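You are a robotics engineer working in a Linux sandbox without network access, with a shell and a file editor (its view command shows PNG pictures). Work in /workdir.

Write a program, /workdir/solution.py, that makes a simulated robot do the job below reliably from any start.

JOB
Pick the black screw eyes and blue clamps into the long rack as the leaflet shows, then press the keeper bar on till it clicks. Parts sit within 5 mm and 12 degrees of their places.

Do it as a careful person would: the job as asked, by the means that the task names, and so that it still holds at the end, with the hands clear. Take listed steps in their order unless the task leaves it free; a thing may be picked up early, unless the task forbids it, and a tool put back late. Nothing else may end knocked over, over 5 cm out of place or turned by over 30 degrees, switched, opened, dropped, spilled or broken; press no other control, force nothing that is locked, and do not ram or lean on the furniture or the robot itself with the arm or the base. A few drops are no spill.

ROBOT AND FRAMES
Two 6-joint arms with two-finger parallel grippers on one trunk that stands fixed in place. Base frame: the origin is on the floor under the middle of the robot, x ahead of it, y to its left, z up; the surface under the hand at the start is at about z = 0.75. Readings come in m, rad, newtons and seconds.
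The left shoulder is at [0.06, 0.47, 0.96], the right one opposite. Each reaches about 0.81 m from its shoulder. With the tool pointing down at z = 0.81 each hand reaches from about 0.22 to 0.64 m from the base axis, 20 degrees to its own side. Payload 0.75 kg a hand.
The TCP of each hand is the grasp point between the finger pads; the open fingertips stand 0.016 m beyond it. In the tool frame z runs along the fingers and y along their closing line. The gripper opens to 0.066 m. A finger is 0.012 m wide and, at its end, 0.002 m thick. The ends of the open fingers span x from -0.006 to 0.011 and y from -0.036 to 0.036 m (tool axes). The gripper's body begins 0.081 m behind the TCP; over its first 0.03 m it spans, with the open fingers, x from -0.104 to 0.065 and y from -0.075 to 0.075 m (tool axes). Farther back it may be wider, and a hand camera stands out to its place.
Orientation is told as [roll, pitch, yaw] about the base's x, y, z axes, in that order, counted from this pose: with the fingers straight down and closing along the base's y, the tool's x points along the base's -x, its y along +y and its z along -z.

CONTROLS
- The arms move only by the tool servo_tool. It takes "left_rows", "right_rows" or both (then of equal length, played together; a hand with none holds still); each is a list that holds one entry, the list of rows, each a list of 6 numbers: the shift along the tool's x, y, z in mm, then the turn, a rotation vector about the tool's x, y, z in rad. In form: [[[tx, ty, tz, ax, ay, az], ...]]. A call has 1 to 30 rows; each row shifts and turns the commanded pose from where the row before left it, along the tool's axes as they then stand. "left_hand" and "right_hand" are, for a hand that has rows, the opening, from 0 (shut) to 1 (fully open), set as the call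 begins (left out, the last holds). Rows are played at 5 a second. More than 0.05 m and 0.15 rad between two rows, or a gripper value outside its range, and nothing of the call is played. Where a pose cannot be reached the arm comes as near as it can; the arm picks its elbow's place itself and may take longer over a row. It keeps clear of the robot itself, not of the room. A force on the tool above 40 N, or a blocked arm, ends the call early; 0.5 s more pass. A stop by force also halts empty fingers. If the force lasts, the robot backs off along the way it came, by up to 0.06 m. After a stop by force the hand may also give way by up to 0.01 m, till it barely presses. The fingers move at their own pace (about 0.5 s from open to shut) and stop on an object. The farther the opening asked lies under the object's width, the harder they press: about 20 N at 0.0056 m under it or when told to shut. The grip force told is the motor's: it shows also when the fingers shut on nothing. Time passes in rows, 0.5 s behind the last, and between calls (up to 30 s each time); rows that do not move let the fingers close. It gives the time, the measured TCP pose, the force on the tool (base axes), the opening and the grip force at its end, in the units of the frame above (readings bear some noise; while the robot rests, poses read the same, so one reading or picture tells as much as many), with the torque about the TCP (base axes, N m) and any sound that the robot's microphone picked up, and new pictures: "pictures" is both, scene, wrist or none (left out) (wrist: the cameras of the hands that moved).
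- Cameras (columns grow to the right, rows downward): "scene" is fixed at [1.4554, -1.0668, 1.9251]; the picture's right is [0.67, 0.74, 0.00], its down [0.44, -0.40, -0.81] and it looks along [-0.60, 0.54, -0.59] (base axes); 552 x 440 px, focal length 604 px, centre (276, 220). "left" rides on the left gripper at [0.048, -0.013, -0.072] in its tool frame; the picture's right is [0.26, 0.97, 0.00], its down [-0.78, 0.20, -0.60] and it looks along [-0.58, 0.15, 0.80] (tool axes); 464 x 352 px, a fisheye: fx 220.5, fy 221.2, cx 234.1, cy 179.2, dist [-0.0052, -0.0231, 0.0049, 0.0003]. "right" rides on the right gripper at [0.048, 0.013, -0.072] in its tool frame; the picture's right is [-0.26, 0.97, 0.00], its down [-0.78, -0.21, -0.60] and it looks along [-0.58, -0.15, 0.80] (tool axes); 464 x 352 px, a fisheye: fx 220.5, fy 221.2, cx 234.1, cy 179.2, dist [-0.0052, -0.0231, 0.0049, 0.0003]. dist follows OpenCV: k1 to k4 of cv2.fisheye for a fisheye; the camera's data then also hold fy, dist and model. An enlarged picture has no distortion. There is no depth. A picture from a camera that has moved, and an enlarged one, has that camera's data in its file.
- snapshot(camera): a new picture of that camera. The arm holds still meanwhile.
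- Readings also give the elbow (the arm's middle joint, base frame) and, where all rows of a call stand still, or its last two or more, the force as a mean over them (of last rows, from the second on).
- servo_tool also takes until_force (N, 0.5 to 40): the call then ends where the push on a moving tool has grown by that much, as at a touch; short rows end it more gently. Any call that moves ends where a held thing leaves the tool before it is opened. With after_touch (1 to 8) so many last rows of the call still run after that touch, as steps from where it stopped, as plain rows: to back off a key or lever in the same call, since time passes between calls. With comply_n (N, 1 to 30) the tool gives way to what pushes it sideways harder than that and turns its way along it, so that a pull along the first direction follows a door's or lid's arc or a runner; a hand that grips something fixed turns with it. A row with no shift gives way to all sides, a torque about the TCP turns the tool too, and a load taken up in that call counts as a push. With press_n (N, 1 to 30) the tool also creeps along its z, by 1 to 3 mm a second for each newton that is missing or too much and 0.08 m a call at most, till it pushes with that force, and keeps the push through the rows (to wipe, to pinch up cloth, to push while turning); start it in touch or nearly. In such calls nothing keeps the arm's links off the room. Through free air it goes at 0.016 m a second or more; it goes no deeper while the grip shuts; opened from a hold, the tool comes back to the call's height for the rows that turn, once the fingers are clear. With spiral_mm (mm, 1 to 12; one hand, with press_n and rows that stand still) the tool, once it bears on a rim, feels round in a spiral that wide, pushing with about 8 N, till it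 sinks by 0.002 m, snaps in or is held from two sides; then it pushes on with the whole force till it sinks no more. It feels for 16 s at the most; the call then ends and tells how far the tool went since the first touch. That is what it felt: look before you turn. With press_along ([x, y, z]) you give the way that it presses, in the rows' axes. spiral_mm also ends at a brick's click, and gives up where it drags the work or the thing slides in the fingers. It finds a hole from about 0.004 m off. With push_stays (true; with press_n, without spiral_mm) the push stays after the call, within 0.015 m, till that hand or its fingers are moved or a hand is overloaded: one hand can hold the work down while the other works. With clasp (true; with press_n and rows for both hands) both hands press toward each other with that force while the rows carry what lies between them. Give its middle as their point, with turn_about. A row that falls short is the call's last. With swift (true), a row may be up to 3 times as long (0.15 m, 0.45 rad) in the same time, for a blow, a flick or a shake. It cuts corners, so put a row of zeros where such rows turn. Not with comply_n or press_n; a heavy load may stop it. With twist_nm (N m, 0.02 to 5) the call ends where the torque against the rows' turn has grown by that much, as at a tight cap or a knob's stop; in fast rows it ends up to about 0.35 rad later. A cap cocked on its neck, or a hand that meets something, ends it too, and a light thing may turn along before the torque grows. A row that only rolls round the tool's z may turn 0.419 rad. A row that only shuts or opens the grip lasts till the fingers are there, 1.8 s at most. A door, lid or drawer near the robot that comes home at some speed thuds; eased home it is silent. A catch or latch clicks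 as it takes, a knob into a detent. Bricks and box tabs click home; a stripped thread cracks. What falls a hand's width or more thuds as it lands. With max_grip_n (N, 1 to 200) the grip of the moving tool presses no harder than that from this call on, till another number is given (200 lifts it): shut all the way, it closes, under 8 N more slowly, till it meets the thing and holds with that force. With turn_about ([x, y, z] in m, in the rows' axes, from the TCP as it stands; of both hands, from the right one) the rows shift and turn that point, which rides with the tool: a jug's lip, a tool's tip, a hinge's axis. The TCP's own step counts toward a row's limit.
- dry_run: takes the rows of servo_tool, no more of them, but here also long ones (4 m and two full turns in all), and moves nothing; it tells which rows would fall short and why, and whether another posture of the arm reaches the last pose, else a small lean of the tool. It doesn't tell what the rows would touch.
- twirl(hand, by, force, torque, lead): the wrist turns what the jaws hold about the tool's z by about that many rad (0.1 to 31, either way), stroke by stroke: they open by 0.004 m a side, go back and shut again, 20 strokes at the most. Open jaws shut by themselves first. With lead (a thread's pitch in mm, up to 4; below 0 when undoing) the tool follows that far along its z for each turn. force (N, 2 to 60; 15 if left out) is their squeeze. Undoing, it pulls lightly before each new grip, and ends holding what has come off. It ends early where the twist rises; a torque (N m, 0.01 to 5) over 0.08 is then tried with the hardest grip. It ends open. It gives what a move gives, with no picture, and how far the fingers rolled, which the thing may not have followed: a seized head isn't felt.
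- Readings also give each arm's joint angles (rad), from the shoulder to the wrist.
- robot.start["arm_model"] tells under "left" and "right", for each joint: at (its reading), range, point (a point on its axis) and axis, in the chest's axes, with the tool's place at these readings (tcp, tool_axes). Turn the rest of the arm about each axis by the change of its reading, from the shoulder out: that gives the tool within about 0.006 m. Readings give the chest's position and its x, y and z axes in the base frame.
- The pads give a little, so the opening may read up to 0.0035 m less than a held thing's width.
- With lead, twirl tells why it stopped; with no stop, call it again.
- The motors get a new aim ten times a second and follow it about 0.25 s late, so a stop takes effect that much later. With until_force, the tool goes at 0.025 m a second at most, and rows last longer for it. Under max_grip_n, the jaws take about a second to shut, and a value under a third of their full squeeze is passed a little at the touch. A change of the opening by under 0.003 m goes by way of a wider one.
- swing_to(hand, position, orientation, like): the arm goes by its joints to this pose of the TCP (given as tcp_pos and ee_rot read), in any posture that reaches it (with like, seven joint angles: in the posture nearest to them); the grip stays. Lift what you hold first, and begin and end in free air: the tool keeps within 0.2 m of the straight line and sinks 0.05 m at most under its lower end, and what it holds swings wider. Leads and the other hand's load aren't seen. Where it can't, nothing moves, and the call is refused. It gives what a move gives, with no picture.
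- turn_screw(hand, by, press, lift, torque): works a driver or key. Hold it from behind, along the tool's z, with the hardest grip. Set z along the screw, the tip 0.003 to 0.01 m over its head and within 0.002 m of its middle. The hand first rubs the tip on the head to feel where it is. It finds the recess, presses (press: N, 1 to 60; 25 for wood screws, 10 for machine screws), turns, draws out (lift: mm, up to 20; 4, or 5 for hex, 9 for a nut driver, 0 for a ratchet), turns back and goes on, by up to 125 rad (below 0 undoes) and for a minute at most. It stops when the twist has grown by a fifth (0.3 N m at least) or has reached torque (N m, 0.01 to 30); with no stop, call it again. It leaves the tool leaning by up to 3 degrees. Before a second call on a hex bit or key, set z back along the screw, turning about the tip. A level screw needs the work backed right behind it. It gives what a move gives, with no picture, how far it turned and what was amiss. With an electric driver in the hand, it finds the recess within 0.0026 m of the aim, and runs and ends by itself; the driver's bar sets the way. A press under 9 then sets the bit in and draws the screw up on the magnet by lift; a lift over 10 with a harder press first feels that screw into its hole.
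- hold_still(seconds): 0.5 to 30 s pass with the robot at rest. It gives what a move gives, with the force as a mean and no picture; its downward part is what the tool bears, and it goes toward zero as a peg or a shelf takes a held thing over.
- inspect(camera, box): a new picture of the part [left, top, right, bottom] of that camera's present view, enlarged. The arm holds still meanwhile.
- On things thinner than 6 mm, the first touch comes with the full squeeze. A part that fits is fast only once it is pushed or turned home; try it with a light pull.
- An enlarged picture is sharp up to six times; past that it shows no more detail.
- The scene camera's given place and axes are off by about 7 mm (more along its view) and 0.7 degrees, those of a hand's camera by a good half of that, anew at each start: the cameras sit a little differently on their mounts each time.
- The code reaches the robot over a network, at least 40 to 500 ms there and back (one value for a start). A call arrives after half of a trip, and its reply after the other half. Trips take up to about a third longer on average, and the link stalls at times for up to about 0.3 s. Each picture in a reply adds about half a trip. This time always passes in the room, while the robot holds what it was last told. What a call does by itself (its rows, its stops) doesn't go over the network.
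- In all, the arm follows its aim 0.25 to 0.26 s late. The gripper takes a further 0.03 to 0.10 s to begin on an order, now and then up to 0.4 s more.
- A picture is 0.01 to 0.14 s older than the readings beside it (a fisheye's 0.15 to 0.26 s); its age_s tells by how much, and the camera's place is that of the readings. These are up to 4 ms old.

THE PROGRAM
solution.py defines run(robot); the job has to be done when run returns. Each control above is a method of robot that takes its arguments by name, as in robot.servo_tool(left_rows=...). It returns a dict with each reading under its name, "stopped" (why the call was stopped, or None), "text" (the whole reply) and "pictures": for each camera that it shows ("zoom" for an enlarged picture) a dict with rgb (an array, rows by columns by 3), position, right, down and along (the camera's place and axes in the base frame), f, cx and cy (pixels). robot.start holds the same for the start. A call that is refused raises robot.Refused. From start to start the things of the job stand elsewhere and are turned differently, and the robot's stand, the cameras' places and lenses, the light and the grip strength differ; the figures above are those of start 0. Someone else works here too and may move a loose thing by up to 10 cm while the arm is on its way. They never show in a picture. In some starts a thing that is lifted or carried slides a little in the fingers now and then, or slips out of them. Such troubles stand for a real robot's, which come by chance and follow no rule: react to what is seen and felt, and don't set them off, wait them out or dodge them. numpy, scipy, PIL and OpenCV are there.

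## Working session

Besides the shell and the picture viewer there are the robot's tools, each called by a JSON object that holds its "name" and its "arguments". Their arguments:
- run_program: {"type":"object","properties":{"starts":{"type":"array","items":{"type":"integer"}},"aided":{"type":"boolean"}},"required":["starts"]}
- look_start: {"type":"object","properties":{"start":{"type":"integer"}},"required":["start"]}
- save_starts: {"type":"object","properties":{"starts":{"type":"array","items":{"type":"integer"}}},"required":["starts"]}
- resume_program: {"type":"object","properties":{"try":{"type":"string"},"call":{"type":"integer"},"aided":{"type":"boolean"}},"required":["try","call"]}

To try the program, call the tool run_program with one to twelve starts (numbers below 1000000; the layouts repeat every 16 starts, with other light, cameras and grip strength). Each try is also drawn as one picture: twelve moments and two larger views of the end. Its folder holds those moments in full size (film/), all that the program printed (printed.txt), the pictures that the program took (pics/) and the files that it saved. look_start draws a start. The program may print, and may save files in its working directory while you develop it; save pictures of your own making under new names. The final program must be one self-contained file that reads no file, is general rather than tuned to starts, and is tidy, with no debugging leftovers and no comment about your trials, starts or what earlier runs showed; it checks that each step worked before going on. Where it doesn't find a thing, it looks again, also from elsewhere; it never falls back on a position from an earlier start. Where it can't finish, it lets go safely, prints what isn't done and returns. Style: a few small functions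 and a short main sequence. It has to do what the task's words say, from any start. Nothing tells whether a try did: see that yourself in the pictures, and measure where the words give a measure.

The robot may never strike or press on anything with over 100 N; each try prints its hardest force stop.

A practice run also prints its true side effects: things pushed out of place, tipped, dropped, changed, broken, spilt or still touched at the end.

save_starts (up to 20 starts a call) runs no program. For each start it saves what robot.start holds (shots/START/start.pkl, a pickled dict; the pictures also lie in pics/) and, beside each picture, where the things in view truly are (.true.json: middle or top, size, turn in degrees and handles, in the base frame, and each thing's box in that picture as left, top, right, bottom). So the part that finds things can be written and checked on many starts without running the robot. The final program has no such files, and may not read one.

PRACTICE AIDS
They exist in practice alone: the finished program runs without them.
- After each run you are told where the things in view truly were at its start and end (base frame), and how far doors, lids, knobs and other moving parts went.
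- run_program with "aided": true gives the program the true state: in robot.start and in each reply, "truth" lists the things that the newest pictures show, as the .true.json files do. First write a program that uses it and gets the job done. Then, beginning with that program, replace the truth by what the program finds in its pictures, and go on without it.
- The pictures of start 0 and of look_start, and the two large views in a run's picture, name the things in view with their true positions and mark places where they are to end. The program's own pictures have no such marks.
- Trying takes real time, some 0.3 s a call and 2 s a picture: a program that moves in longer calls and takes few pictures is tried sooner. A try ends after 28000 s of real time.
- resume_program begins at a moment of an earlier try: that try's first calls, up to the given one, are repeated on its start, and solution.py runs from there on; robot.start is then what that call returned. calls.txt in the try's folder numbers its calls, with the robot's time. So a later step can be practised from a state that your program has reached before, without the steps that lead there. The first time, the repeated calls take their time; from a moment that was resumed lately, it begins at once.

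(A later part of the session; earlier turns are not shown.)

View /workdir/tmp/a.png

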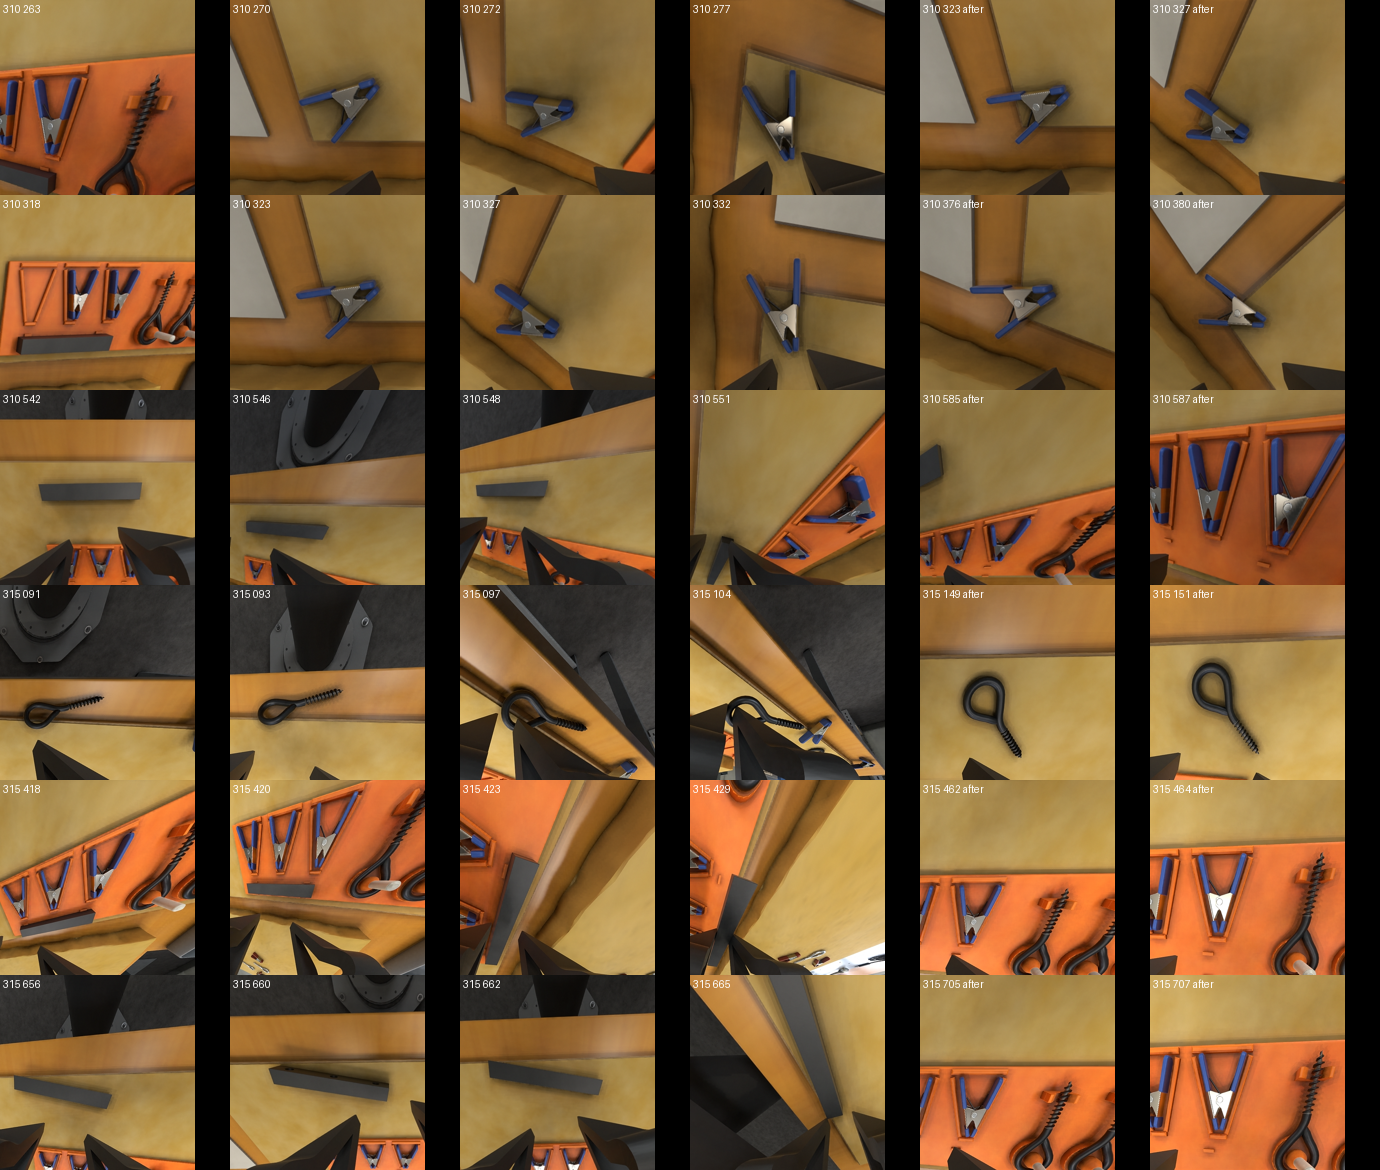

